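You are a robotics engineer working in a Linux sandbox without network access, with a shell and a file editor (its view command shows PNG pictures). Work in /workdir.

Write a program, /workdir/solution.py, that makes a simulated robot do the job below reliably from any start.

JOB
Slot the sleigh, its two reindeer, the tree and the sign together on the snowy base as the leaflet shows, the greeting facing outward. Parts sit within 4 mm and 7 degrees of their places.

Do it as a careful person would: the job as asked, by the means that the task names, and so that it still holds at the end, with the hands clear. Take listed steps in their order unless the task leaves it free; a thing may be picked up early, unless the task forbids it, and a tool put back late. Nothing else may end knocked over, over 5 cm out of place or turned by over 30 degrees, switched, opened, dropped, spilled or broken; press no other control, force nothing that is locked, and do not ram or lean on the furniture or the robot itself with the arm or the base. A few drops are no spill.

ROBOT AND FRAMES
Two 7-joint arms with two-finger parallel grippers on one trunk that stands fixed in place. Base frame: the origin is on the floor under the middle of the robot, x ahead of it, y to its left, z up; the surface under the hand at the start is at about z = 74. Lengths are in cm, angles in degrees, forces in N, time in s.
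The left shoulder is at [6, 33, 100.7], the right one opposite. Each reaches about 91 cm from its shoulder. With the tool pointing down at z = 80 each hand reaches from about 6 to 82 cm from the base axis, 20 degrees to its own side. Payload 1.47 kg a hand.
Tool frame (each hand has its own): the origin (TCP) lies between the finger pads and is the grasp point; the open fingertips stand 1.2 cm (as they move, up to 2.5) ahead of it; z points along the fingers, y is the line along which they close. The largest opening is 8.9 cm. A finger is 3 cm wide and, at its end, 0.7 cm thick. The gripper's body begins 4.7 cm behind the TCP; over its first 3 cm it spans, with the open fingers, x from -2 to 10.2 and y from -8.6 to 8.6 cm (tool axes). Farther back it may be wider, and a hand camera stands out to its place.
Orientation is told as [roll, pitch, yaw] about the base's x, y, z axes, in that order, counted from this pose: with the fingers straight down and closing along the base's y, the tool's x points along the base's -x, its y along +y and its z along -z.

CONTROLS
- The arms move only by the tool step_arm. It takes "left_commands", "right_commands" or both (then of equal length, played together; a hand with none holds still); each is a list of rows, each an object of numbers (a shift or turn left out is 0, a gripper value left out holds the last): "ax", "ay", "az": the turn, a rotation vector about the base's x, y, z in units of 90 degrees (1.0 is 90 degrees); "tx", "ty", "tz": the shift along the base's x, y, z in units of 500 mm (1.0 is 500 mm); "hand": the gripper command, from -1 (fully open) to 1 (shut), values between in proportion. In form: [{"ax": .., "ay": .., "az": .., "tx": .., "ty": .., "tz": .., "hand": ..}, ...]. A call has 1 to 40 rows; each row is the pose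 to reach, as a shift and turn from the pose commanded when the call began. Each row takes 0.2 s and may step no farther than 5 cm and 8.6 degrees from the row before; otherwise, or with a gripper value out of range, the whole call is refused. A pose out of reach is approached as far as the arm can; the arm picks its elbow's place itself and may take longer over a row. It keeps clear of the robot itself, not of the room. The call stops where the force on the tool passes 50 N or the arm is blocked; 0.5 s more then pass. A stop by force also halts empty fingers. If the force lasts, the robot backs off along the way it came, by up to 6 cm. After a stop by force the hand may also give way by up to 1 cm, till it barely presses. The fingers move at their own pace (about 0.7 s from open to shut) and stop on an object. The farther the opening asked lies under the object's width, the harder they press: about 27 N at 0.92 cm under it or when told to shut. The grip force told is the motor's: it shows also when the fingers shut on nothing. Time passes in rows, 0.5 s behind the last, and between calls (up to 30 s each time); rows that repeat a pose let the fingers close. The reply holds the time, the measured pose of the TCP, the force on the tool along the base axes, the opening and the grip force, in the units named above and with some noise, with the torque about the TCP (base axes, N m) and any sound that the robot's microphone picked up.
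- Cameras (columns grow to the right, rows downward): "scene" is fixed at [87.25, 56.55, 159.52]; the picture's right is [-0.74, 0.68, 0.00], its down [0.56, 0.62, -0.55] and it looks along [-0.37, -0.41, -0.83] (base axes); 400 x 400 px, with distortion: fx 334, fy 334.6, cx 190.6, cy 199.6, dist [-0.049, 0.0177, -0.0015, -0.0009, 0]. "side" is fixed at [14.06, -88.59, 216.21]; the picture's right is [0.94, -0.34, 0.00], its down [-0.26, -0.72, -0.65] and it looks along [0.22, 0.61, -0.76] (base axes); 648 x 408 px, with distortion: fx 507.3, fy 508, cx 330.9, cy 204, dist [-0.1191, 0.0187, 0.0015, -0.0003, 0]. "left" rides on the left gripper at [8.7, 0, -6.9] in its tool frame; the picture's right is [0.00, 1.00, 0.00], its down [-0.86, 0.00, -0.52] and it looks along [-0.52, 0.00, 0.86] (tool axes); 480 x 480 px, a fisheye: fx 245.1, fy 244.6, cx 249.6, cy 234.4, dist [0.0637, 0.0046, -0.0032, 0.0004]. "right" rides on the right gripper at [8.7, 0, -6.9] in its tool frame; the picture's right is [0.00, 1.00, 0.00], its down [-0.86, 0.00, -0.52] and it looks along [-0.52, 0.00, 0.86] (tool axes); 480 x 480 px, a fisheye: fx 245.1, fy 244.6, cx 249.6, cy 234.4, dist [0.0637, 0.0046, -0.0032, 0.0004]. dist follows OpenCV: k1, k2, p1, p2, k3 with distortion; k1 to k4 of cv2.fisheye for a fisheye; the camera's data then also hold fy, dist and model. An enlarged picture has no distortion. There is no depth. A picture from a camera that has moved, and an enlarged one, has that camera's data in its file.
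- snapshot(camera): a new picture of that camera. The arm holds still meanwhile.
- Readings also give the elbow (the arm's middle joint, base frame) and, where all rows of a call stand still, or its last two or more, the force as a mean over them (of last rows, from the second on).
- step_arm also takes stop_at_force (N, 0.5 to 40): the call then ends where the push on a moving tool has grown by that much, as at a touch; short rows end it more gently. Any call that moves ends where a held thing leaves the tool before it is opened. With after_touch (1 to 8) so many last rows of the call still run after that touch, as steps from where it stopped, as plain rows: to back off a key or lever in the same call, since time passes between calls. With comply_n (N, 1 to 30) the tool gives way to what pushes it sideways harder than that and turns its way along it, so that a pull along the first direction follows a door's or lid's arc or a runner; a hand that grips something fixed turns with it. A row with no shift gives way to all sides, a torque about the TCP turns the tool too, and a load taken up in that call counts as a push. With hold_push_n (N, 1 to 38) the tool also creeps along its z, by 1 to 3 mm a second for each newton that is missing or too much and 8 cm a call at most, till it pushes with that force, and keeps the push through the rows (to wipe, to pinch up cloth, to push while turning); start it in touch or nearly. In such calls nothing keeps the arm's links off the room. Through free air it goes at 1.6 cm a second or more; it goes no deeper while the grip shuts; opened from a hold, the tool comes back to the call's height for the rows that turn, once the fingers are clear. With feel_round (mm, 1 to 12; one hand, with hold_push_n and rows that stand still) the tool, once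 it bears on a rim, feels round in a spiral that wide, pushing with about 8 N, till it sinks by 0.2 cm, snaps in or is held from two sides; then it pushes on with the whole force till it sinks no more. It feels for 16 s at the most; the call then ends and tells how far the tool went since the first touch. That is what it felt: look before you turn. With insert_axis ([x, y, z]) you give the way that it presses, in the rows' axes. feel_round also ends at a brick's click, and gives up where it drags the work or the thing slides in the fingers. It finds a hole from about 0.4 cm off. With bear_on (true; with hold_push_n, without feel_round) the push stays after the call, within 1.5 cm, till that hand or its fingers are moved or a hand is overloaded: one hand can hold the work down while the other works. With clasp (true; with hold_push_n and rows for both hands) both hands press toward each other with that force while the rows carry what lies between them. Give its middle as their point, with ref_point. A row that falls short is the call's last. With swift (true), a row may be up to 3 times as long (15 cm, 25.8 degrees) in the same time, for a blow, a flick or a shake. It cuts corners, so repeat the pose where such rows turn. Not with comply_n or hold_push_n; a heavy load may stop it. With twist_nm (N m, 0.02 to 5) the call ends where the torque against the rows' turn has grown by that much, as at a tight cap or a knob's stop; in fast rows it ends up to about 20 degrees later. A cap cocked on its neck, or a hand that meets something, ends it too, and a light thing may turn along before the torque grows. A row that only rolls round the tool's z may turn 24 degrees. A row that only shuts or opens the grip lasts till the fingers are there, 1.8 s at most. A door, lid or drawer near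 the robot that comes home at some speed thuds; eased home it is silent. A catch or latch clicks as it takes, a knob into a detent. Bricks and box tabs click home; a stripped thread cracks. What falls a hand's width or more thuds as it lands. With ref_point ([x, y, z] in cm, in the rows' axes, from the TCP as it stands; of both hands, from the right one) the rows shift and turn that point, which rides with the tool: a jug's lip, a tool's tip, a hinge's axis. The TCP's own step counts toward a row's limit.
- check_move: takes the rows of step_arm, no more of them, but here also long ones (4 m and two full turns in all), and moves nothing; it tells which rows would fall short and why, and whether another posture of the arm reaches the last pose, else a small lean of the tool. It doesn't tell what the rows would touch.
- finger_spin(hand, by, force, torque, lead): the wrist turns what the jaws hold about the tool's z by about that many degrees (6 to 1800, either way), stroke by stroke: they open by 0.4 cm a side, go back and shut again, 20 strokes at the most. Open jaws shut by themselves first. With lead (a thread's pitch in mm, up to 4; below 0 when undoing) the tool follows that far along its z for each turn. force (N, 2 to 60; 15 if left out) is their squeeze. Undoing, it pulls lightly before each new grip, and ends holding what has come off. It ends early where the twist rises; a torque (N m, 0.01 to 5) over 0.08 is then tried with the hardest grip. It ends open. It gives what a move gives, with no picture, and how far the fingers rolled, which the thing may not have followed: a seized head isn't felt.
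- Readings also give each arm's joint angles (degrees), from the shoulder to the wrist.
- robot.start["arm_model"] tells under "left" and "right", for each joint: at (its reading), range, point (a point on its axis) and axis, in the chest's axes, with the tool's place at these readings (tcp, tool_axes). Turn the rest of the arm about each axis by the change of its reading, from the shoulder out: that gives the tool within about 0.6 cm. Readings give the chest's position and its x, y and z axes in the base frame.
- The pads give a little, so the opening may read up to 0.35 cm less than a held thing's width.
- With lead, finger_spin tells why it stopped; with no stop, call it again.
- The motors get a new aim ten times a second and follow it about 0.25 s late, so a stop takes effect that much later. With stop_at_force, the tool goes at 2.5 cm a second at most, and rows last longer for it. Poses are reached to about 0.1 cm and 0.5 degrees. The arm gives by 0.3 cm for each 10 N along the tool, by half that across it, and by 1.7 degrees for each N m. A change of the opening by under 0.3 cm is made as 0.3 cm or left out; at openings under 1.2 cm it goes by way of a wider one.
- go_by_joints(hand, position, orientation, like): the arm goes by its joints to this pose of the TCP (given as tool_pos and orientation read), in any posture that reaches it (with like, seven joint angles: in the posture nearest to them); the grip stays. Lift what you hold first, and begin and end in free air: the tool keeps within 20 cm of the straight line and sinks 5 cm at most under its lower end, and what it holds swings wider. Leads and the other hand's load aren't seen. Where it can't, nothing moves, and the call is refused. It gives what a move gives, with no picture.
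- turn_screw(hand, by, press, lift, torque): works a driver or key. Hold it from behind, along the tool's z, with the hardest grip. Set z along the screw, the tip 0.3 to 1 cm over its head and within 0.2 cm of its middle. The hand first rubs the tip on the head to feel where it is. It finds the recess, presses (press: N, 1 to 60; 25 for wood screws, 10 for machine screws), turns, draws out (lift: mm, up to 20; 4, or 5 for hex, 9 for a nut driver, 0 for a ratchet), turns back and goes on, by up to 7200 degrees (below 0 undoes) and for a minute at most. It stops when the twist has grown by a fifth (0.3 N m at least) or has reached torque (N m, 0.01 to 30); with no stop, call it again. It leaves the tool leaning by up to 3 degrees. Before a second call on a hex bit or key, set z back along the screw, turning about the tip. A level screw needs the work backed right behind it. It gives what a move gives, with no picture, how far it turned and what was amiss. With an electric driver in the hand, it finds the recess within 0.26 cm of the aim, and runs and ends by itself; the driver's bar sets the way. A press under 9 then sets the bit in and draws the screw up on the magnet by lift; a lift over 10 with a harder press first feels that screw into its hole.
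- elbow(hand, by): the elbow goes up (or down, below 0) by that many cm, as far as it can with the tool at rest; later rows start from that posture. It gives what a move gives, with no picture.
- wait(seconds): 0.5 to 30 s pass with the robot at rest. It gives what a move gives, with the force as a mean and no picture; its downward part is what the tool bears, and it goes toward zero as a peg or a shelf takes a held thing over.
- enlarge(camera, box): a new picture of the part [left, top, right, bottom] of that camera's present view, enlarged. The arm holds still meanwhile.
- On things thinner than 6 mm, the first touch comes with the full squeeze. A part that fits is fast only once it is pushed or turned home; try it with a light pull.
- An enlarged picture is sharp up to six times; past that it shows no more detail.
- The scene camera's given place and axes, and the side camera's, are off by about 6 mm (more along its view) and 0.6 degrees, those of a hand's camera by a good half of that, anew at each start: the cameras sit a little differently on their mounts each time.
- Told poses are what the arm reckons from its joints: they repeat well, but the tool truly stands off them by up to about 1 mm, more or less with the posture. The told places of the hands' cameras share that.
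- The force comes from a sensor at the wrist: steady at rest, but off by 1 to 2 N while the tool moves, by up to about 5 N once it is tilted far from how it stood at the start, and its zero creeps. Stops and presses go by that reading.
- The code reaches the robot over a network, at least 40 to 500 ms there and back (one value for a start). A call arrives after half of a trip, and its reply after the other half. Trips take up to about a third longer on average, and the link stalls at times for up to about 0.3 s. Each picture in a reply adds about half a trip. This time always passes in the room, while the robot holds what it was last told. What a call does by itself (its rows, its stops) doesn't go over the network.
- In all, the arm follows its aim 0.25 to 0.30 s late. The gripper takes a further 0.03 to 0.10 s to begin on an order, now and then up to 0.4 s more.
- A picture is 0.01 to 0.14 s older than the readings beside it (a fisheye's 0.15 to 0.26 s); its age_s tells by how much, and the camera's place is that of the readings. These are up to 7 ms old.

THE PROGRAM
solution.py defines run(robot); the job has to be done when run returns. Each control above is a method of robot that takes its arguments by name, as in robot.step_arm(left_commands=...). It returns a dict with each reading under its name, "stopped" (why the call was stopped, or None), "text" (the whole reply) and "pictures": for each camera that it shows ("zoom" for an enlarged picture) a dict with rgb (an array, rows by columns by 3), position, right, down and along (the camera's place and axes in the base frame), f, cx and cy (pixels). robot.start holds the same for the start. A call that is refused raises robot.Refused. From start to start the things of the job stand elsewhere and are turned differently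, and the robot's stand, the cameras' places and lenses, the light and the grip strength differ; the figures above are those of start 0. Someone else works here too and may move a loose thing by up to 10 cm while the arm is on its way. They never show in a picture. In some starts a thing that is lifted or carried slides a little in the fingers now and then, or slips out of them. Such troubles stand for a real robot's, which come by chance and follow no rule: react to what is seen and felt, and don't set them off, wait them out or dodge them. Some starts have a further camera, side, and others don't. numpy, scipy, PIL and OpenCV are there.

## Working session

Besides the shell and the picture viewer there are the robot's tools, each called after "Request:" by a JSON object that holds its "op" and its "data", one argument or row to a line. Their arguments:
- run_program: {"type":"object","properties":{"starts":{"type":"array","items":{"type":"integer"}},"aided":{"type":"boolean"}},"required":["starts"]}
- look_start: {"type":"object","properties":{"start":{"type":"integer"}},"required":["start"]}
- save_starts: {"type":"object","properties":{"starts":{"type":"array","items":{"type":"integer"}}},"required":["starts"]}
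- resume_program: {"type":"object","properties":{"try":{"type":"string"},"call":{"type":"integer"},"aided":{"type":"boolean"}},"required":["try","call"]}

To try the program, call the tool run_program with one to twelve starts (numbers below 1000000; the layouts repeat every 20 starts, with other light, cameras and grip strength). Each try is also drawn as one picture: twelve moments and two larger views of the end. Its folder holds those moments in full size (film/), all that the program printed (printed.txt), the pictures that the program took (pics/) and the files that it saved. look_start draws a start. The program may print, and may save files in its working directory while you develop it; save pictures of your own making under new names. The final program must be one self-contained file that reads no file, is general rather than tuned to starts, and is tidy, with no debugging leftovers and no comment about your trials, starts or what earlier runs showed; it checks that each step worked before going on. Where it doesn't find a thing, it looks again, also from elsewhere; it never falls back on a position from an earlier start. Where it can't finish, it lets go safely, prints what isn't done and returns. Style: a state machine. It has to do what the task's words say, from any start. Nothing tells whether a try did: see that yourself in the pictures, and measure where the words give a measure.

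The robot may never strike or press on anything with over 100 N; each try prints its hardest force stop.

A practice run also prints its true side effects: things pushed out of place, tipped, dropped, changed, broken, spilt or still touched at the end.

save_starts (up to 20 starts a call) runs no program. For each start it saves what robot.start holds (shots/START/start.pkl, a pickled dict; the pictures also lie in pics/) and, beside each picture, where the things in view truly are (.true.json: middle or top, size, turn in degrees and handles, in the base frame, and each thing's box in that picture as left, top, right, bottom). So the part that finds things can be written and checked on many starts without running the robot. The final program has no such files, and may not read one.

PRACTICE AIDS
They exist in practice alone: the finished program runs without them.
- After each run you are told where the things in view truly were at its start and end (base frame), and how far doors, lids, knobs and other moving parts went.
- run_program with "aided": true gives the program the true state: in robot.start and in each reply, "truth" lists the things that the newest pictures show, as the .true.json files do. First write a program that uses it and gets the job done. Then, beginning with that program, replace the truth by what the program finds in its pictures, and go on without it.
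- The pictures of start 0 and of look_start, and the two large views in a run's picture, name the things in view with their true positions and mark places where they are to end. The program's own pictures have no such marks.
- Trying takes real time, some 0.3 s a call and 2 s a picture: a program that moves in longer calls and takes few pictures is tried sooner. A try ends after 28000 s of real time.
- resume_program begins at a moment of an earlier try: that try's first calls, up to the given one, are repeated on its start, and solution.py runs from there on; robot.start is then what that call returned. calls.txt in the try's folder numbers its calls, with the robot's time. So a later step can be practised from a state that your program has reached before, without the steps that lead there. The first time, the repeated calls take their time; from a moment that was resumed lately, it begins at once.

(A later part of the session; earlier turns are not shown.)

View /workdir/tmp/s.png

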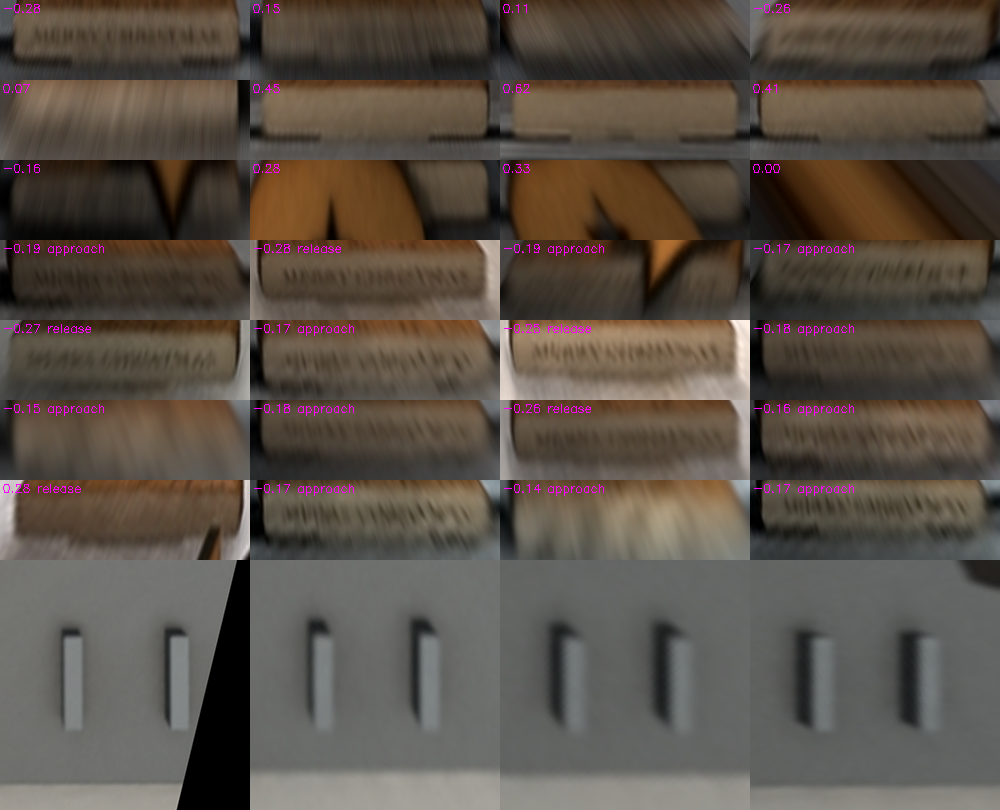

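```bash
cd /workdir; ls; ls src dev; wc -l src/*; cat build.sh; cat src/a_model.py
```

```text
build.sh
dev
old
pics
runs
shots
solution.py
src
start0
tmp
dev:
ba0.py
ba1.py
ba2.py
ba3.py
base0.py
base1.py
chk1.py
e1.py
footer.py
ins.py
ins.sh
kin0.py
l0.py
l1.py
l2.py
l3.py
l4.py
l5.py
lib.py
look1.py
o2.py
o3.py
outl.py
raw.py
reach1.py
show.py
stitch.py
t1.py
t2.py
t3.py
t4.py
t5.py
t6.py
t7.py
t8.py
t9.py
vis0.py
wallo.py
x1.py
x2.py
x3.py
x4.py

src:
a_model.py
b_vision.py
c_arm.py
d_plan.py
e_find.py
f_job.py
  341 src/a_model.py
  456 src/b_vision.py
  234 src/c_arm.py
  133 src/d_plan.py
  120 src/e_find.py
  290 src/f_job.py
 1574 total
#!/bin/bash
cd /workdir
python - "$@" <<'P'
import glob,sys
s='\n\n'.join(open(f).read().rstrip('\n')+'\n' for f in sorted(glob.glob('src/[a-z]_*.py')))
if len(sys.argv)>1:
    s+="\nHELPERS = ('run','places','slide','seated','rack_excess','lower_onto','withdraw')\n"+open('dev/footer.py').read()
    for f in sys.argv[2:]: s+='\n'+open(f).read()
open('solution.py','w').write(s); compile(s,'solution.py','exec')
P
"""Slots the laser-cut sleigh scene together on its snowy base.

Lengths are in cm, angles in degrees and forces in N. A pose is a 4 x 4 matrix.
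"""
import copy
import functools
import itertools

import cv2
import numpy as np
from scipy.optimize import least_squares
from scipy.spatial.transform import Rotation

# ------------------------------------------------------------------ poses


def pose(position=(0, 0, 0), turn=(0, 0, 0)):
    """The pose with this position and this rotation vector."""
    T = np.eye(4)
    T[:3, :3] = cv2.Rodrigues(np.radians(np.array(turn, float)))[0]
    T[:3, 3] = position
    return T


def flat(x, y, z=0, yaw=0):
    return pose((x, y, z), (0, 0, yaw))


def twist(six):
    return pose(six[:3], six[3:])


def inv(T):
    out = np.eye(4)
    out[:3, :3] = T[:3, :3].T
    out[:3, 3] = -T[:3, :3].T @ T[:3, 3]
    return out


def apply(T, points):
    return np.asarray(points, float) @ T[:3, :3].T + T[:3, 3]


def turn_of(T):
    return Rotation.from_matrix(T[:3, :3]).as_rotvec(degrees=True)


def yaw_of(T):
    return float(np.degrees(np.arctan2(T[1, 0], T[0, 0])))


def wrap(angle):
    return (angle + 180) % 360 - 180


def unit(v):
    return v / np.maximum(np.linalg.norm(v, axis=-1, keepdims=True), 1e-9)


def raised(T, dz):
    return flat(0, 0, dz) @ T


def at_height(T, z):
    return raised(T, z - T[2, 3])


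DOWN = pose(turn=(0, 180, 0))
UPRIGHT = pose(turn=(90, 0, 0))

# ------------------------------------------------------------------ shapes

COLOURS = {
    'table': (.68, .68, .68), 'snow': (.90, .89, .88), 'burnt': (.12, .11, .10),
    'brown': (.45, .27, .11), 'green': (.14, .32, .13), 'yellow': (.50, .38, .06),
    'tan': (.62, .50, .36), 'amber': (.50, .27, .09), 'rack': (.35, .36, .37),
    'rail': (.45, .48, .50), 'shade': (.13, .15, .16), 'pad': (.10, .10, .10),
    'unknown': (np.nan,) * 3,
}
SHADE = {name: k for k, name in enumerate(COLOURS)}
GRAIN = 0.02


def loop(text):
    return np.array([point.split(',') for point in text.split()], float)


def mirrored(text):
    """A symmetric outline from its right half, which starts and ends on the axis."""
    half = loop(text)
    return np.vstack([half, half[-2:0:-1] * [-1, 1]])


def oblong(x, y, length, width):
    return np.array([[-1, -1], [1, -1], [1, 1], [-1, 1]]) * [length / 2, width / 2] + [x, y]


class Solid:
    """An outline with holes, drawn out from lo to hi along the third axis of its frame."""

    def __init__(self, loops, lo, hi, face, side, frame=np.eye(4), spacing=0.15):
        self.loops, self.frame = loops, frame
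        self.face, self.side = SHADE[face], SHADE[side]
        self.lo, self.hi = np.r_[loops[0].min(0), lo], np.r_[loops[0].max(0), hi]
        self.mask = None
        if len(loops) > 1 or len(loops[0]) > 4:
            columns, rows = np.ceil((self.hi - self.lo)[:2] / GRAIN).astype(int) + 1
            self.mask = np.zeros((rows, columns), np.uint8)
            cv2.fillPoly(self.mask, [np.rint((c - self.lo[:2]) / GRAIN).astype(np.int32) for c in loops], 1)
        points, tangents = [], []
        for corners in loops:
            for a, b in zip(corners, np.roll(corners, -1, 0)):
                length = np.linalg.norm(b - a)
                count = max(1, round(length / (spacing if length < 10 else .4)))
                points += [a + (b - a) * (k + .5) / count for k in range(count)]
                tangents += [(b - a) / length] * count
        self.rim = apply(frame, np.vstack([np.c_[points, np.full(len(points), z)] for z in (lo, hi)]))
        self.tangents = np.tile(np.c_[tangents, np.zeros(len(points))] @ frame[:3, :3].T, (2, 1))

    def grid(self, spacing, margin=0.):
        """Evenly spaced points on and round the outline's plane."""
        xs, ys = (np.arange(self.lo[k] - margin + spacing / 2, self.hi[k] + margin, spacing) for k in (0, 1))
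        return np.array(list(itertools.product(xs, ys, [0.])))

    def covers(self, xy):
        cell = np.rint((xy - self.lo[:2]) / GRAIN).astype(int)
        rows, columns = self.mask.shape
        within = (cell >= 0).all(-1) & (cell < [columns, rows]).all(-1)
        return within & (self.mask[cell[..., 1].clip(0, rows - 1), cell[..., 0].clip(0, columns - 1)] > 0)


def block(xs, ys, zs, face, side=None):
    outline = oblong(np.mean(xs), np.mean(ys), abs(xs[1] - xs[0]), abs(ys[1] - ys[0]))
    return Solid([outline], min(zs), max(zs), face, side or face, spacing=0.4)


class Body:
    """A rigid thing. Its pose is kept relative to its parent, so it moves along with that."""

    def __init__(self, name, solids, traced=None):
        self.name, self.solids = name, solids
        self.parent, self.local = None, None
        traced = solids[:traced]
        self.rim = np.vstack([solid.rim for solid in traced])
        self.tangents = np.vstack([solid.tangents for solid in traced])
        self.surface = self.rim

    @property
    def pose(self):
        return self.local if self.parent is None else self.parent.pose @ self.local

    @property
    def lighting(self):
        """How bright the faces and the sides are, against their listed colours."""
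        return 1, 1

    def attach(self, parent, local=None):
        world = self.pose if local is None else None
        self.parent = parent
        self.local = local if local is not None else (world if parent is None else inv(parent.pose) @ world)


# ------------------------------------------------------------------ the kit

PLY = 0.3
TABLE_Z = 74.0
BASE_SIZE = (38.0, 14.0, 1.6)
RACK_SIZE = (19.94, 25.94, 1.3)
RAIL_LENGTH, RAIL_HEIGHT, RAIL_GAP, RAIL_SPAN = 19.45, 0.8, 0.16, 0.76
SLOTS = ([oblong(x, y, 1.85, .325) for x in (-6.7, 1.3) for y in (-2.5, 2.5)]
         + [oblong(-15.2, 1.4, 1.85, .325), oblong(-2.2, -5.7, 4.45, .325)]
         + [oblong(x, y, .325, 3.05) for x, y in ((10.7, -3), (13.9, -3), (12.1, 3.2), (15.3, 3.2))])
RACK_ROWS = {'left': (-11, -6.6, -2.2, 2.2, 6.6, 11), 'right': (-2.2, 2.2, 6.6, 11)}

OUTLINES = {
    'wall': [
        loop('-8.24,9.6 -8.23,9.05 -7.96,8.61 -7.7,8.43 -7.03,8.25 -6.48,5.87 -5.97,4.55 -5.42,3.82 -4.45,3.14 '
             '-4.82,2.59 -5.24,2.13 -6.21,1.53 -6.72,1.51 -6.91,1.79 -7.15,1.89 -7.56,1.77 -7.75,1.4 -7.66,1.08 '
             '-7.35,.9 -4.9,.9 -4.9,.2 -4.75,0 -3.25,0 -3.1,.2 -3.1,.9 3.1,.9 3.1,.2 3.25,0 4.75,0 4.9,.2 4.9,.9 '
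             '6.62,.9 7.99,1.12 8.66,1.41 9.25,1.94 9.57,2.86 9.47,3.53 9.13,3.98 8.59,4.21 8.13,4.21 7.7,3.95 '
             '7.36,3.25 7.55,2.87 7.98,2.86 8.17,3.1 8.33,3.63 8.67,3.54 8.9,3.24 8.94,2.88 8.76,2.38 8.48,2.07 '
             '7.9,1.75 7.22,1.59 6.36,1.56 5.62,2.22 5.03,3.05 5.6,3.45 6.13,3.94 6.65,4.96 7.02,6.15 7.12,6.79 '
             '6.96,7.22 6.56,7.55 6.14,7.6 5.36,7.34 5.23,6.98 5.23,5.52 4.91,5.52 4.91,6.91 4.78,7.18 4.33,6.93 '
             '3.52,6.21 3.09,6.05 2.58,6 2.44,5.78 2.44,4.02 2.12,4.02 2.12,5.78 1.98,6 -1.42,6 -1.56,5.78 '
             '-1.56,4.02 -1.88,4.02 -1.88,5.78 -2.02,6 -2.5,6.06 -3.16,6.43 -3.89,7.78 -4.15,8.1 -4.44,8.27 '
             '-4.56,8.09 -4.56,6.31 -4.88,6.31 -4.88,8.06 -5,8.28 -5,8.49 -5.45,8.82 -6.17,9.92 -6.7,10.25 '
             '-7.32,10.29 -7.9,10.05'),
        loop('-2.98,2.98 -2.76,2.19 -3.82,1.52 -5.16,1.52 -4.45,2.24 -3.89,2.98'),
        loop('-.39,2.51 -.39,2.16 -.69,1.53 -2.89,1.53 -1.88,2.45 -1.35,2.8 -.75,2.8'),
        loop('.97,2.51 1.33,2.8 1.93,2.8 2.46,2.45 3.46,1.53 1.27,1.53 .97,2.16'),
        loop('3.57,2.98 4.44,2.98 5.02,2.2 5.56,1.53 4.34,1.53 3.34,2.19'),
        loop('-.24,3 .82,3 .54,2.44 .76,1.53 -.2,1.53 .04,2.44'),
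        loop('-7.03,9.5 -6.35,9.01 -5.98,8.3 -5.74,7.14 -5.73,5.87 -6.07,7.55 -6.56,8.87'),
        loop('.3,5.32 .51,4.9 .98,4.84 .65,4.52 .72,4.03 .3,4.24 -.13,4.03 -.06,4.52 -.39,4.84 .08,4.9')],
    'bearer': [
        mirrored('0,0 2.2,0 2.34,.22 2.34,1 2.66,1 2.66,.22 2.8,0 3.3,0 3.3,1.9 .7,1.9 .7,2.13 .53,2.3 0,2.3')],
    'seat': [oblong(0, 0, 5.6, 4.6), oblong(-2, 0, .35, 1.45), oblong(2, 0, .35, 1.45)],
    'backrest': [
        mirrored('0,0 2.2,0 2.34,.22 2.34,1.8 2.66,1.8 2.66,.22 2.8,0 3.3,0 3.3,3.8 3,4.17 2.65,4.48 2.25,4.66 '
                 '1.4,4.77 .92,4.93 .54,5.16 0,5.6'),
        mirrored('0,2.9 .45,2.63 .33,3.14 .73,3.49 .2,3.53 0,4.02')],
    'dashboard': [
        mirrored('0,0 2.2,0 2.34,.22 2.34,1.8 2.66,1.8 2.66,.22 2.8,0 3.3,0 3.3,3.1 2.5,3.5 1.6,3.8 .8,3.92 0,3.95'),
        mirrored('0,2.18 .3,2.3 .42,2.6 .3,2.9 0,3.02')],
    'leg': [
        mirrored('0,0 1.35,0 1.5,.22 1.5,.97 1.43,1.5 1.4,2.3 1.53,3.75 1.52,4.37 1.4,5 1.28,5.28 1.05,5.56 '
                 '.65,5.7 .32,5.7 .16,5.48 .16,4.7 0,4.7'),
        mirrored('0,1 .78,1 .58,2.7 0,3.35')],
    'body': [
        loop('4.6,4.26 4.4,4.44 3.49,4.79 3,5.19 2.68,5.19 2.56,5 2.56,4.42 2.24,4.42 2.24,5 2.1,5.2 1.8,5.2 '
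             '1.64,4.96 1.48,4.48 1.48,4.18 1.59,3.89 1.16,3.02 .69,2.43 -3.12,2.43 -3.46,2.36 -4,2.79 -4.22,3.22 '
             '-4.44,3.27 -4.64,2.64 -4.44,2.14 -3.87,1.64 -3.85,.63 -3.67,.3 -3.43,.12 -2.87,.02 -2.74,.24 -2.74,1 '
             '-2.42,1 -2.42,.23 -2.26,0 .34,0 .5,.24 .5,1 .82,1 .82,.24 .98,0 1.55,0 1.91,.21 2.13,.55 2.18,.95 '
             '2.17,1.69 2.61,2.67 2.84,3.38 4.29,3.59 4.6,3.85')],
    'antlers': [
        mirrored('0,.8 .16,.8 .16,.23 .28,0 .83,0 .85,.87 1.6,1.03 1.71,1.2 1.57,1.43 .9,1.45 1.38,1.88 1.9,2.51 '
                 '2.35,2.57 2.6,2.71 2.9,3.23 2.85,3.48 2.63,3.5 2.37,3.08 2.13,2.96 2.31,3.74 2.25,4.45 2.08,4.52 '
                 '1.93,4.4 1.8,3.52 1.36,2.76 1.21,3.38 .94,3.83 .77,4.01 .56,3.95 .52,3.76 .8,3.12 .9,2.33 '
                 '.14,1.74 0,1.74')],
    'short tree': [
        mirrored('0,0 .75,0 .9,.2 .9,1.8 3.3,1.8 1.8,4.1 2.68,4.1 1.3,6.5 1.97,6.5 .9,8.5 .3,8.5 .17,8.28 '
                 '.17,4.7 0,4.7')],
    'tall tree': [
        mirrored('0,3.8 .17,3.8 .17,.22 .3,0 .88,0 .88,.9 3.3,.9 1.8,3.2 2.68,3.2 1.3,5.6 1.97,5.6 .8,7.8 1.2,7.8 '
                 '.53,10 .28,10 .17,9.8 .17,9.3 0,9.3')],
    'star': [mirrored('0,1.42 .16,1.42 .16,.85 .29,.65 .3,.47 1.18,0 .97,1.34 1.9,2.28 .6,2.47 0,3.62')],
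    'sign': [mirrored('0,0 2.05,0 2.2,.2 2.2,.9 4.1,.9 4.38,1.02 4.5,1.3 4.5,2.5 4.38,2.8 4.1,2.9 0,2.9')],
}
FINISH = {'antlers': ('tan', 'amber'), 'sign': ('tan', 'amber'), 'star': ('yellow', 'burnt'),
          'short tree': ('green', 'burnt'), 'tall tree': ('green', 'burnt')}
ONE_WAY = ('wall', 'body', 'sign')

# How far above its place a part first meets its mates, and how far the joint then slides.
JOINTS = {'wall': (.9, .9), 'bearer': (3, 1), 'seat': (1.2, .4), 'backrest': (3.9, 1.8), 'dashboard': (3.5, 1.8),
          'leg': (.9, .9), 'body': (2, 1), 'antlers': (1.6, .8), 'short tree': (.9, .9), 'tall tree': (7.6, 3.8),
          'star': (2.1, .8), 'sign': (.9, .9)}

# In the leaflet's order: kind, rack, place in the rack, place on the base, and the steps that it builds on.
LEAFLET = [
    ('wall', 'left', flat(-.5, 6.6), flat(-2.7, 2.5, -.9), ()),
    ('wall', 'left', flat(-.5, 11), flat(-2.7, -2.5, -.9), ()),
    ('bearer', 'left', flat(-5, -11), flat(-4.42, 0, 2.12, 90), (0, 1)),
    ('bearer', 'left', flat(5, -11), flat(-.42, 0, 2.12, 90), (0, 1)),
    ('seat', 'right', flat(0, -9.3, .95), flat(-2.42, 0, 4.17), (2, 3)),
    ('backrest', 'left', flat(-5, -2.2), flat(-7.42, 0, 3.66, 90), (0, 1)),
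    ('dashboard', 'left', flat(5, -2.2), flat(2.37, 0, 2.98, 90), (0, 1)),
    ('leg', 'right', flat(-7, -2.2), flat(10.7, -3, -.9, 90), ()),
    ('leg', 'right', flat(0, -2.2), flat(13.9, -3, -.9, 90), ()),
    ('leg', 'right', flat(7, -2.2), flat(12.1, 3.2, -.9, 90), ()),
    ('leg', 'right', flat(7, 2.2), flat(15.3, 3.2, -.9, 90), ()),
    ('body', 'right', flat(-3.65, 6.6), flat(13.26, -3, 2.8), (7, 8)),
    ('body', 'right', flat(3.85, 11), flat(14.66, 3.2, 2.8), (9, 10)),
    ('antlers', 'right', flat(-3, 2.2), flat(15.66, -3, 6.42, 90), (11,)),
    ('antlers', 'right', flat(-6, 11), flat(17.06, 3.2, 6.42, 90), (12,)),
    ('short tree', 'left', flat(-5, 2.2), flat(-15.2, 1.4, -.9), ()),
    ('tall tree', 'left', flat(5, 2.2), flat(-15.2, 1.4, 0, 90), (15,)),
    ('star', 'left', flat(6.8, -6.6), flat(-15.2, 1.4, 7.88), (16,)),
    ('sign', 'left', flat(-4, -6.6), flat(-2.2, -5.7, -.9), ()),
]


class Part(Body):
    """A plywood part. Its x runs along it and its z upward; all but the seat stand on edge."""

    def __init__(self, kind, rack, home, goal, mates):
        face, side = FINISH.get(kind, ('brown', 'burnt'))
        frame = np.eye(4) if kind == 'seat' else UPRIGHT
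        self.plate = plate = Solid(OUTLINES[kind], -PLY / 2, PLY / 2, face, side, frame)
        super().__init__(kind, [plate])
        inside = plate.grid(.4)
        inside = inside[plate.covers(inside[:, :2])]
        self.surface = np.vstack([self.rim] + [apply(frame, inside + [0, 0, z]) for z in (-PLY / 2, PLY / 2)])
        self.normal = frame[:3, 2]
        self.rack, self.home, self.goal, self.mates = rack, home, goal, mates
        self.travel, self.depth = JOINTS[kind]
        self.attach(rack, home)
        self.middle = (self.rim.min(0) + self.rim.max(0)) / 2
        self.reach = np.array([0, 0, self.rim[:, 2].max() + 1])

    @property
    def lighting(self):
        upward = abs(self.pose[2, :3] @ self.normal)
        return 1 + .75 * upward, 1 - .4 * upward


def make_base():
    length, width, height = BASE_SIZE
    top = Solid([oblong(0, 0, length, width)] + SLOTS, -.9, 0, 'snow', 'burnt')
    base = Body('base', [top, block((-length / 2, length / 2), (-width / 2, width / 2), (-height, -.9), 'burnt')], 1)
    upper = base.rim[:, 2] == 0
    base.rim, base.tangents, base.size = base.rim[upper], base.tangents[upper], BASE_SIZE
    return base


def make_rack(side):
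    length, width, height = RACK_SIZE
    solids = [block((-length / 2, length / 2), (-width / 2, width / 2), (-height, 0), 'rack', 'shade')]
    along = (-RAIL_LENGTH / 2, RAIL_LENGTH / 2)
    for row, sign in itertools.product(RACK_ROWS[side], (-1, 1)):
        solids.append(block(along, (row + sign * RAIL_GAP, row + sign * RAIL_SPAN), (0, RAIL_HEIGHT), 'rail', 'shade'))
    rack = Body(side + ' rack', solids)
    rack.size, rack.side, rack.drawn = RACK_SIZE, side, 0.
    return rack


# ------------------------------------------------------------------ the hand

CAMERA_MOUNT = np.array([[0, -.8559, -.5171, 8.68], [1, 0, 0, 0], [0, -.5171, .8559, -6.99], [0, 0, 0, 1]])
PAD_WIDTH, PAD_THICKNESS, PAD_LENGTH = 3.1, 0.72, 3.9


def tip_lead(width):
    """How far the fingertips stand ahead of the TCP at this opening."""
    return np.sqrt(32.5 - (width / 2 - .75) ** 2) - 3.15


def hand_boxes(width):
    """The gripper as boxes (x range, y range, z range) in the tool frame; the pads come first."""
    tip, half = tip_lead(width), width / 2
    boxes = [((-PAD_WIDTH / 2, PAD_WIDTH / 2), (half, half + PAD_THICKNESS), (tip - PAD_LENGTH, tip)),
             ((-.85, .85), (half + .7, half + 1.35), (tip - PAD_LENGTH, tip - .8)),
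             ((-1.35, 1.35), (min(half, 1) + .2, half + 1.8), (-4.7, tip - PAD_LENGTH)),
             ((-1, 1), (half + 1.8, half + 3.2), (-4.7, tip - 4.8)),
             ((-.7, .7), (half + 3.2, min(half + 5, 8.6)), (-8, tip - 5.8))]
    boxes = [(xs, (sign * ys[0], sign * ys[1]), zs) for xs, ys, zs in boxes for sign in (-1, 1)]
    return boxes + [((-2.2, 2.9), (-5.2, 5.2), (-8, -4.7)), ((-5, 3.6), (-5.2, 5.2), (-22, -8)),
                    ((7.4, 11), (-1.4, 1.4), (-10.2, -6.6))]


@functools.lru_cache(maxsize=None)
def hand_extents(width):
    """The middles and the half sizes of the gripper's boxes."""
    boxes = np.array(hand_boxes(width))
    return boxes.mean(2), np.ptp(boxes, axis=2) / 2


@functools.lru_cache(maxsize=None)
def hand_solids(width):
    return [block(*box, 'pad' if k < 2 else 'unknown') for k, box in enumerate(hand_boxes(width)[:-1])]
```

```bash
cd /workdir; cat src/b_vision.py
```

```text
# ------------------------------------------------------------------ pictures

FEATURES = np.array([[1 / 3, 1 / 3, 1 / 3], [1.6, -1.6, 0], [0, 1.6, -1.6]], np.float32)
PALETTE = np.array(list(COLOURS.values())) @ FEATURES.T


class Lens:
    """Maps between rays in a camera's frame and pixels, for a pinhole or a fisheye."""

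    def __init__(self, picture):
        self.focal = np.array([picture['f'], picture.get('fy', picture['f'])])
        self.centre = np.array([picture['cx'], picture['cy']])
        self.angles = None
        if picture.get('model') == 'fisheye':
            self.angles = np.linspace(0, 1.6, 400)
            self.radii = self.angles * np.polyval(list(picture['dist'])[::-1] + [1], self.angles ** 2)

    def pixels(self, q):
        if self.angles is None:
            return self.centre + self.focal * q[..., :2] / np.maximum(q[..., 2:], .1)
        angle = np.arctan2(np.hypot(q[..., 0], q[..., 1]), q[..., 2])
        return self.centre + self.focal * unit(q[..., :2]) * np.interp(angle, self.angles, self.radii)[..., None]

    def rays(self, pixels):
        plane = (pixels - self.centre) / self.focal
        if self.angles is None:
            return unit(np.c_[plane, np.ones(len(plane))])
        angle = np.interp(np.linalg.norm(plane, axis=1), self.radii, self.angles)
        return np.c_[unit(plane) * np.sin(angle)[:, None], np.cos(angle)]


class View:
    """A picture of a hand's camera, as white-balanced brightness and two colour differences."""

    def __init__(self, picture, arm, tool, hands):
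        self.arm, self.hands, self.lens = arm, hands, Lens(picture)
        left, _, right = np.linalg.svd(np.c_[picture['right'], picture['down'], picture['along']])
        self.told = np.eye(4)
        self.told[:3, :3] = left @ right
        self.told[:3, 3] = tool[:3, 3] + left @ right @ CAMERA_MOUNT[:3, :3].T @ CAMERA_MOUNT[:3, 3]
        rgb = cv2.GaussianBlur(picture['rgb'].astype(np.float32) / 255, (0, 0), .8)
        some = rgb[::4, ::4].reshape(-1, 3)
        grey = some[(np.ptp(some, axis=1) < .25 * some.max(1)) & (some.min(1) > .15) & (some.max(1) < .97)]
        if len(grey) > 300:
            tint = np.median(grey / grey.mean(1, keepdims=True), 0)
            rgb = rgb / tint
        self.glare = cv2.GaussianBlur((picture['rgb'][..., 0] > 248).astype(np.float32), (0, 0), 1.2).clip(0, .5)
        gain = .7 / np.clip(np.percentile(some.mean(1), 85), .4, 1)
        self.image = (gain * rgb) @ FEATURES.T

    @property
    def camera(self):
        return self.told @ self.arm.mount_error

    def pixels(self, points):
        return self.lens.pixels(apply(inv(self.camera), points))

    def contains(self, pixels, margin=5):
        size = np.array(self.image.shape[1::-1])
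        inside = ((pixels > margin) & (pixels < size - 1 - margin)).all(-1)
        if self.lens.angles is not None:
            inside &= np.linalg.norm(pixels - size / 2, axis=-1) < .56 * size[0]
        return inside

    def sample(self, pixels):
        grid = pixels.astype(np.float32)
        return cv2.remap(self.image, grid[..., 0], grid[..., 1], cv2.INTER_LINEAR, borderMode=cv2.BORDER_REPLICATE)

    def cast(self, pixels, bodies):
        """What each pixel ought to show: its distance, its colour and the index of its body."""
        camera = self.camera
        rays = camera[:3, :3] @ self.lens.rays(pixels).T
        depth = np.full(len(pixels), 1e3)
        colour, owner = np.tile(PALETTE[SHADE['table']], (len(pixels), 1)), np.full(len(pixels), -1)
        for k, body in enumerate(bodies):
            face, side = body.lighting
            for solid in body.solids:
                M = inv(body.pose @ solid.frame)
                origin, ways = apply(M, camera[:3, 3]), M[:3, :3] @ rays + 1e-12
                a, b = (solid.lo - origin)[:, None] / ways, (solid.hi - origin)[:, None] / ways
                near = np.minimum(a, b)
                enter, leave = near.max(0), np.maximum(a, b).min(0)
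                hit = np.flatnonzero((enter < leave) & (enter > 0) & (enter < depth))
                where, on_face = enter[hit], near[2, hit] == enter[hit]
                if solid.mask is not None and len(hit):
                    steps = np.linspace(where + 1e-4, leave[hit] - 1e-4, 16).T
                    inside = solid.covers(origin[:2] + steps[..., None] * ways.T[hit, None, :2])
                    first = inside.argmax(1)
                    where = steps[np.arange(len(hit)), first]
                    keep = inside.any(1) & (where < depth[hit])
                    hit, where, on_face = hit[keep], where[keep], (on_face & (first == 0))[keep]
                depth[hit], owner[hit] = where, k
                colour[hit] = np.where(on_face[:, None], face * PALETTE[solid.face], side * PALETTE[solid.side])
        return depth, colour, owner


class Edges:
    """The rim points of some bodies that a view ought to show, and the colour step at each."""

    def __init__(self, view, targets, scene):
        self.view, self.targets = view, targets
        shapes = [body.solids for body in targets]
        bodies = list(targets) + [body for body in scene + view.hands if not any(body.solids is s for s in shapes)]
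        self.owner = np.concatenate([np.full(len(body.rim), k) for k, body in enumerate(targets)])
        self.local = np.vstack([body.rim for body in targets])
        points = self.points()
        tangents = np.vstack([body.tangents @ body.pose[:3, :3].T for body in targets])
        self.pixels = view.pixels(points)
        along = view.pixels(points + .01 * tangents) - self.pixels
        self.normals = unit(along)[:, ::-1] * [1, -1]
        distance = np.linalg.norm(points - view.camera[:3, 3], axis=1)
        end_on = np.linalg.norm(along, axis=1) * distance < .002 * view.lens.focal[0]
        ahead = view.contains(self.pixels) & ~end_on & (apply(inv(view.camera), points)[:, 2] > 1)
        ahead = np.flatnonzero(ahead)[::1 + ahead.sum() // 2500]
        self.keep(ahead)
        distance = distance[ahead]
        probes = self.pixels + np.array([-2.5, -.8, .8, 2.5])[:, None, None] * self.normals
        depth, colour, owner = (a.reshape(4, len(ahead), *a.shape[1:]) for a in view.cast(probes.reshape(-1, 2), bodies))
        gap = depth[1:3] - distance
        own = ((owner[1:3] == self.owner) & (abs(gap) < .8)).any(0) & (gap.max(0) > -.12) & (gap.min(0) > -.8)
        sharp, wide = colour[2] - colour[1], (colour[2] + colour[3] - colour[0] - colour[1]) / 2
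        self.steps = unit(wide)
        self.keep(own & (np.linalg.norm(wide, axis=1) > .15) & ((unit(sharp) * self.steps).sum(1) > .6))

    def __len__(self):
        return len(self.owner)

    def keep(self, chosen):
        for name in ('owner', 'local', 'pixels', 'normals', 'steps'):
            if hasattr(self, name):
                setattr(self, name, getattr(self, name)[chosen])

    def points(self):
        poses = np.array([body.pose for body in self.targets])[self.owner]
        return np.einsum('nij,nj->ni', poses[:, :3, :3], self.local) + poses[:, :3, 3]

    def shifts(self):
        """How far, in pixels, each point now lies across its edge from where it was traced."""
        return ((self.view.pixels(self.points()) - self.pixels) * self.normals).sum(1)

    def responses(self, reach):
        """How well the picture shows each point's colour step, from -reach to reach pixels across."""
        across = np.arange(-reach - 1, reach + 2)[None, :, None]
        line = self.view.sample(self.pixels[:, None] + across * self.normals[:, None])
        step = line[:, 2:] - line[:, :-2]
        along = np.einsum('nsk,nk->ns', step, self.steps)
        aside = np.sqrt(np.maximum((step ** 2).sum(2) - along ** 2, 0))
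        return along - .25 * aside

    def measure(self, reach):
        """The offset of each point's edge in the picture, and whether there is one."""
        response = self.responses(reach + 1)
        before, mid, after = response[:, :-2], response[:, 1:-1], response[:, 2:]
        offsets = np.arange(-reach, reach + 1)
        merit = np.where((mid >= before) & (mid > after), mid, 0) / (1 + (offsets / reach) ** 2)
        rows, best = np.arange(len(self)), merit.argmax(1)
        a, b, c = before[rows, best], mid[rows, best], after[rows, best]
        found = merit[rows, best] > .018
        return offsets[best] + np.where(found, (a - c) / np.minimum(2 * (a - 2 * b + c), -1e-6), 0), found


class Match:
    """How a fit came out: its parameters, their uncertainty, and the share of edges that agree.

    support tells for each parameter that share among the edges which depend on it.
    """

    def __init__(self, x, spread, traces, place):
        self.x, self.spread = x, spread
        self.good, self.owners, self.support = np.zeros(0, bool), [], np.zeros(len(x))
        if traces:
            offsets, found = measure_all(traces, 3)
            self.good = found & (abs(offsets) < 1.5)
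            self.owners = [edges.targets[k] for edges in traces for k in edges.owner]
            weights = shift_slopes(traces, place, x) ** 2
            self.support = self.good @ weights / (weights.sum(0) + 1e-9)

    def hits(self, body):
        return self.good if body is None else self.good[[owner is body for owner in self.owners]]

    def count(self, body=None):
        return len(self.hits(body))

    def share(self, body=None):
        return self.hits(body).sum() / max(self.count(body), 1)


def measure_all(traces, reach):
    return [np.concatenate(column) for column in zip(*(edges.measure(reach) for edges in traces))]


def trace(views, targets, scene):
    return [edges for edges in (Edges(view, targets, scene) for view in views) if len(edges)]


def shift_slopes(traces, place, x):
    """Pixels by which each traced point moves across its edge, per unit of each parameter."""
    slopes = []
    for nudge in np.eye(len(x)):
        place(x + .01 * nudge)
        slopes.append(np.concatenate([edges.shifts() for edges in traces]) * 100)
    place(x)
    return np.array(slopes).T


def vote(traces, place, x, spans):
    """The parameters, within these spans of x, at which the most edges agree with the pictures."""
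    free = np.flatnonzero(spans)
    slopes, spans = shift_slopes(traces, place, x).T[free], np.array(spans, float)[free]
    extent = np.percentile(abs(slopes), 90, axis=1) * spans
    pitch = max(2., (np.prod(2 * extent + 2) / 6000) ** (1 / len(free)))
    reach = int(min(extent.sum() + 2, 120))
    response = np.vstack([edges.responses(reach) for edges in traces]).clip(0)
    response = cv2.dilate(response / (response + .05), np.ones((1, 2 * int(pitch / 2) + 1)))
    weights = (slopes ** 2 / ((slopes ** 2).sum(1, keepdims=True) + 1e-9)).sum(0)
    some = np.searchsorted(np.cumsum(weights), (np.arange(600) + .5) / 600 * weights.sum())
    axes = [np.linspace(-span, span, 2 * int(np.ceil(size / pitch)) + 1) for span, size in zip(spans, extent)]
    grid = np.array(list(itertools.product(*axes)))
    columns = np.rint(grid @ slopes[:, some] + reach).astype(int).clip(0, 2 * reach)
    score = response[some, columns].mean(1) - .02 * ((grid / spans) ** 2).mean(1)
    best = x.copy()
    best[free] += grid[score.argmax()]
    return best, int(pitch) + 3


def fit(views, targets, scene, place, priors, spans=None, reach=4):
    """Moves the model by place(x) until the targets' edges lie on those of the views.

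    priors are the parameters' expected sizes; spans, where given, are searched through first.
    """
    x, priors = np.zeros(len(priors)), np.array(priors, float)
    spread = priors
    place(x)
    traces = trace(views, targets, scene)
    if traces and spans is not None:
        x, reach = vote(traces, place, x, spans)
        place(x)
        traces = trace(views, targets, scene)
    for window in (reach, 3, 2):
        if not traces:
            break
        offsets, found = measure_all(traces, window)
        slopes, offsets = shift_slopes(traces, place, x)[found], offsets[found]
        step, errors, noise = 0, np.zeros(len(offsets)), .25 * window
        for _ in range(8):
            weights = .25 / (noise ** 2 + errors ** 2)
            normal = slopes.T * weights @ slopes + np.diag(priors ** -2)
            step = np.linalg.solve(normal, slopes.T @ (weights * offsets) - x / priors ** 2)
            errors = slopes @ step - offsets
        x, spread = x + step, np.sqrt(np.diag(np.linalg.inv(normal)))
        place(x)
        traces = trace(views, targets, scene)
    return Match(x, spread, traces, place)


def slider(body, axes, about=(0, 0, 0)):
    """A place function for fit: shifts (0 to 2) and turns (3 to 5) the body in its own frame."""
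    start, pivot = body.local.copy(), pose(about)

    def place(x):
        six = np.zeros(6)
        six[list(axes)] = x
        body.local = start @ pivot @ twist(six) @ inv(pivot)
    return place


class TableMap:
    """The views put together as a map of one height, to search through for flat shapes."""

    CELL = 0.25

    def __init__(self, views, z, xs=(20, 90), ys=(-70, 75)):
        self.corner, self.z = np.array([xs[0], ys[0]]), z
        x, y = np.meshgrid(np.arange(*xs, self.CELL), np.arange(*ys, self.CELL))
        self.points = points = np.dstack([x, y, np.full(x.shape, z)])
        self.layers = []
        for view in views:
            pixels = view.pixels(points)
            coarse = pixels[::3, ::3]
            hidden = view.cast(coarse.reshape(-1, 2), view.hands)[2].reshape(coarse.shape[:2]) >= 0
            hidden = cv2.resize(hidden.astype(np.uint8), x.shape[::-1], interpolation=cv2.INTER_NEAREST)
            seen = cv2.erode((view.contains(pixels) & (hidden == 0)).astype(np.uint8), np.ones((9, 9)))
            weight = seen / np.linalg.norm(points - view.camera[:3, 3], axis=2) ** 6
            self.layers.append((view.sample(pixels), weight.astype(np.float32)))

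    def blend(self, cue):
        total = sum(weight for _, weight in self.layers) + 1e-30
        return sum(cue(image) * (weight / total) for image, weight in self.layers).astype(np.float32)

    def search(self, cues, stamps, yaws, count, near=None):
        """The best poses for a stamp; stamps(yaw) gives for each cue its points and their weights."""
        maps = [self.blend(cue) for cue in cues]
        scores = []
        for yaw in yaws:
            score = 0
            for layer, (points, weights) in zip(maps, stamps(yaw)):
                cells = np.rint(points[:, :2] / self.CELL).astype(int)
                half = abs(cells).max()
                kernel = np.zeros((2 * half + 1,) * 2, np.float32)
                np.add.at(kernel, (cells[:, 1] + half, cells[:, 0] + half), weights)
                score = score + cv2.filter2D(layer, -1, kernel, borderType=cv2.BORDER_CONSTANT)
            scores.append(score)
        scores, found = np.array(scores), []
        if near is not None:
            scores[:, np.linalg.norm(self.points[..., :2] - near[:2, 3], axis=2) > 14] = -1e9
        for _ in range(count):
            k, row, column = np.unravel_index(scores.argmax(), scores.shape)
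            found.append(flat(*(self.corner + self.CELL * np.array([column, row])), self.z, yaws[k]))
            scores[abs(wrap(yaws - yaws[k])) < 20, max(row - 12, 0):row + 13, max(column - 12, 0):column + 13] = -1e9
        return found


def slope_cue(axis):
    def cue(image):
        light = cv2.GaussianBlur(np.log(image[..., 0].clip(0) + .05), (0, 0), 1.3)
        slopes = np.gradient(light)[::-1]
        return slopes[axis] / (np.hypot(*slopes) + .02)
    return cue


def slot_cue(image):
    closed = cv2.morphologyEx(image[..., 0], cv2.MORPH_CLOSE, np.ones((5, 5)))
    dark = np.clip((closed - image[..., 0]) / (closed + .05) * 4 - .15, 0, 1)
    return cv2.GaussianBlur(cv2.dilate(dark, np.ones((3, 3))), (0, 0), 1)


def slab_candidates(table, body, count, near=None):
    """Likely poses of the base (light, with slots) or of a rack (dark), anywhere or near a pose."""
    length, width, _ = body.size
    outline = Solid([oblong(0, 0, length, width)], 0, 1, 'rack', 'rack', spacing=.3)
    outward = outline.tangents[:, [1, 0, 2]] * [1, -1, 0]
    is_base = body.name == 'base'
    polarity = (-1 if is_base else 1) / len(outward)
    slots = np.vstack([np.linspace(s[0], s[2], 4) for s in SLOTS])
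    plain = np.array(list(itertools.product(np.arange(-17.5, 18), np.arange(-5.5, 6))))
    marks = np.c_[np.vstack([slots, plain]), np.zeros(len(slots) + len(plain))]
    weights = np.r_[np.full(len(slots), 1 / len(slots)), np.full(len(plain), -1.5 / len(plain))]

    def stamps(yaw):
        T = flat(0, 0, 0, yaw)
        rim, normals = apply(T, outline.rim), apply(T, outward) * polarity
        return [(rim, normals[:, 0]), (rim, normals[:, 1]), (apply(T, marks), weights)]

    cues = [slope_cue(0), slope_cue(1)] + [slot_cue] * is_base
    if near is not None:
        return table.search(cues, stamps, yaw_of(near) + np.arange(-45, 46, 3.), count, near)
    found = table.search(cues, stamps, np.arange(-180, 180 if is_base else 0, 3.), count)
    return found if is_base else [T @ flat(0, 0, 0, yaw) for T in found for yaw in (0, 180)]


def table_edge(table):
    """The x of the table's near edge, where the floor's dark gives way to its light, or None."""
    light, seen = table.blend(lambda image: image[..., 0]), table.blend(lambda image: image[..., 0] * 0 + 1) > .5
    rises = np.where(seen[:, 4:] & seen[:, :-4], light[:, 4:] - light[:, :-4], 0)
    counts = (rises > .2).sum(0)
    return table.corner[0] + (counts.argmax() + 3) * table.CELL if counts.max() > 60 else None




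class Silhouette:
    """Where a view shows wood of a part's colour that no known thing accounts for: 1 there, -1 on other things."""

    def __init__(self, view, part, scene):
        self.view, self.eye = view, view.camera[:3, 3]
        size = view.image.shape[1::-1]
        bodies = [body for body in scene if body is not part] + view.hands
        pixels = np.dstack(np.meshgrid(*(np.arange(.5, n, 2) for n in size)))
        depth, owner = (a.reshape(pixels.shape[:2]) for a in view.cast(pixels.reshape(-1, 2), bodies)[::2])
        self.depth = cv2.resize(depth.astype(np.float32), size, interpolation=cv2.INTER_NEAREST)
        taken = np.isin(owner, [k for k, body in enumerate(bodies) if isinstance(body, Part) or body in view.hands])
        taken = cv2.dilate(cv2.resize(taken.astype(np.uint8), size), np.ones((5, 5))) > 0
        wanted = PALETTE[part.plate.face]
        chroma, way = view.image[..., 1:] / (view.image[..., :1] + .04), unit(wanted[1:])
        strength = (chroma @ way - .5 * abs(chroma @ [way[1], -way[0]])) * wanted[0] / np.linalg.norm(wanted[1:])
        if part.plate.face == SHADE['tan']:
            strength += 28 * view.glare * (view.image[..., 2] - .012).clip(0, .045)
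        evidence = np.clip((strength - .38) * 6, -1, 1)
        self.evidence = np.where(taken, np.minimum(evidence, 0), evidence).astype(np.float32)
        count, _, stats, middles = cv2.connectedComponentsWithStats((self.evidence > .2).astype(np.uint8))
        largest = 1.5 * np.linalg.norm(part.plate.hi - part.plate.lo) * view.lens.focal[0] / (self.eye[2] - 80)
        blobs = [k for k in range(1, count) if stats[k, 4] > 25 and stats[k, 2:4].max() < largest]
        blobs = sorted(blobs, key=lambda k: -stats[k, 4])[:8]
        self.rays = view.lens.rays(middles[blobs].reshape(-1, 2)) @ view.camera[:3, :3].T

    def shows(self, points):
        """The evidence at these points, which is 0 where they are hidden."""
        pixels = self.view.pixels(points).astype(np.float32)
        evidence, depth = (cv2.remap(layer, pixels, None, cv2.INTER_LINEAR) for layer in (self.evidence, self.depth))
        return np.where(depth > np.linalg.norm(points - self.eye, axis=-1) - .5, evidence, 0)


def crossings(silhouettes):
    """The points over the table where the rays to blobs in two views meet."""
    points = []
    for one, two in itertools.combinations(silhouettes, 2):
        for a, b in itertools.product(one.rays, two.rays):
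            s, t = np.linalg.lstsq(np.c_[a, -b], two.eye - one.eye, rcond=None)[0]
            p, q = one.eye + s * a, two.eye + t * b
            if np.linalg.norm(p - q) < 1.5 and TABLE_Z - 1 < p[2] < TABLE_Z + 14:
                points.append((p + q) / 2)
    return np.array(points)


class Stencil:
    """Points on a part's face and just beside it, to try poses against silhouettes."""

    def __init__(self, part):
        plate = part.plate
        points = plate.grid(.1, .5)
        inside = plate.covers(points[:, :2])
        close = np.any([plate.covers(points[:, :2] + step) for step in oblong(0, 0, .7, .7)], 0)
        chance = np.random.default_rng(0)
        self.face, self.halo = (apply(plate.frame, chance.choice(points[chosen], 120)) for chosen in (inside, close & ~inside))
        self.middle, self.normal = self.face.mean(0), part.normal

    def score(self, silhouettes, turns, middles, every=1):
        """How well the part, so turned and with its middle there, fills the silhouettes and no more."""
        points = np.vstack([self.face[::every], self.halo[::every]]) - self.middle
        points, normals, total = np.einsum('nij,pj->npi', turns, points) + middles[:, None], turns @ self.normal, 0
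        for silhouette in silhouettes:
            facing = (unit(silhouette.eye - middles) * normals).sum(1)
            face, halo = np.split(silhouette.shows(points + (np.sign(facing)[:, None] * normals * PLY / 2)[:, None]), 2, 1)
            total = total + abs(facing) * (face.mean(1) - halo.clip(0).mean(1))
        return total


def likely_poses(part, silhouettes, count):
    """The poses, well apart, at which the part best fills the silhouettes."""
    stencil, centres, chance = Stencil(part), crossings(silhouettes), np.random.default_rng(1)
    if not len(centres):
        return []
    tries = 24000
    tips = chance.normal(size=(tries, 3)) * [1, 1, 0] * chance.choice([.1, .4, 1], (tries, 1))
    tips += np.pi * chance.integers(2, size=(tries, 1)) * [1, 0, 0]
    turns = Rotation.from_rotvec(chance.uniform(-np.pi, np.pi, (tries, 1)) * [0, 0, 1])
    turns = (turns * Rotation.from_rotvec(tips) * Rotation.from_rotvec(chance.uniform(-np.pi, np.pi, (tries, 1)) * [0, 0, 1]))
    turns = turns.as_matrix() @ part.plate.frame[:3, :3].T
    offsets = (chance.choice(stencil.face, tries) - stencil.middle) * chance.choice([0, 0, .3, .7], (tries, 1))
    middles = chance.choice(centres, tries) + np.einsum('nij,nj->ni', turns, offsets)
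    scores = stencil.score(silhouettes, turns, middles, 3)
    for kept, scale in zip((300, 300, 300, 120, 120, 60, 60, 60, 30, 30, 30, 30), np.geomspace(1, .1, 12)):
        best = np.argsort(-scores)[:kept]
        noise = chance.normal(size=(kept, 24, 6)) * scale * [.45, .45, .45, .2, .2, .2] * (np.arange(24) > 0)[:, None]
        turns = Rotation.from_rotvec(noise[..., 3:].reshape(-1, 3)).as_matrix() @ np.repeat(turns[best], 24, 0)
        middles = (middles[best, None] + noise[..., :3]).reshape(-1, 3)
        scores = stencil.score(silhouettes, turns, middles, 1 if kept < 100 else 2)
        winners = scores.reshape(kept, 24).argmax(1) + 24 * np.arange(kept)
        turns, middles, scores = turns[winners], middles[winners], scores[winners]
    poses = []
    for k in np.argsort(-scores):
        T = pose(middles[k] - turns[k] @ stencil.middle)
        T[:3, :3] = turns[k]
        if all(abs(apply(T, stencil.face) - apply(other, stencil.face)).max() > .6 for _, other in poses):
            poses.append((scores[k], T))
    return poses[:count]
```

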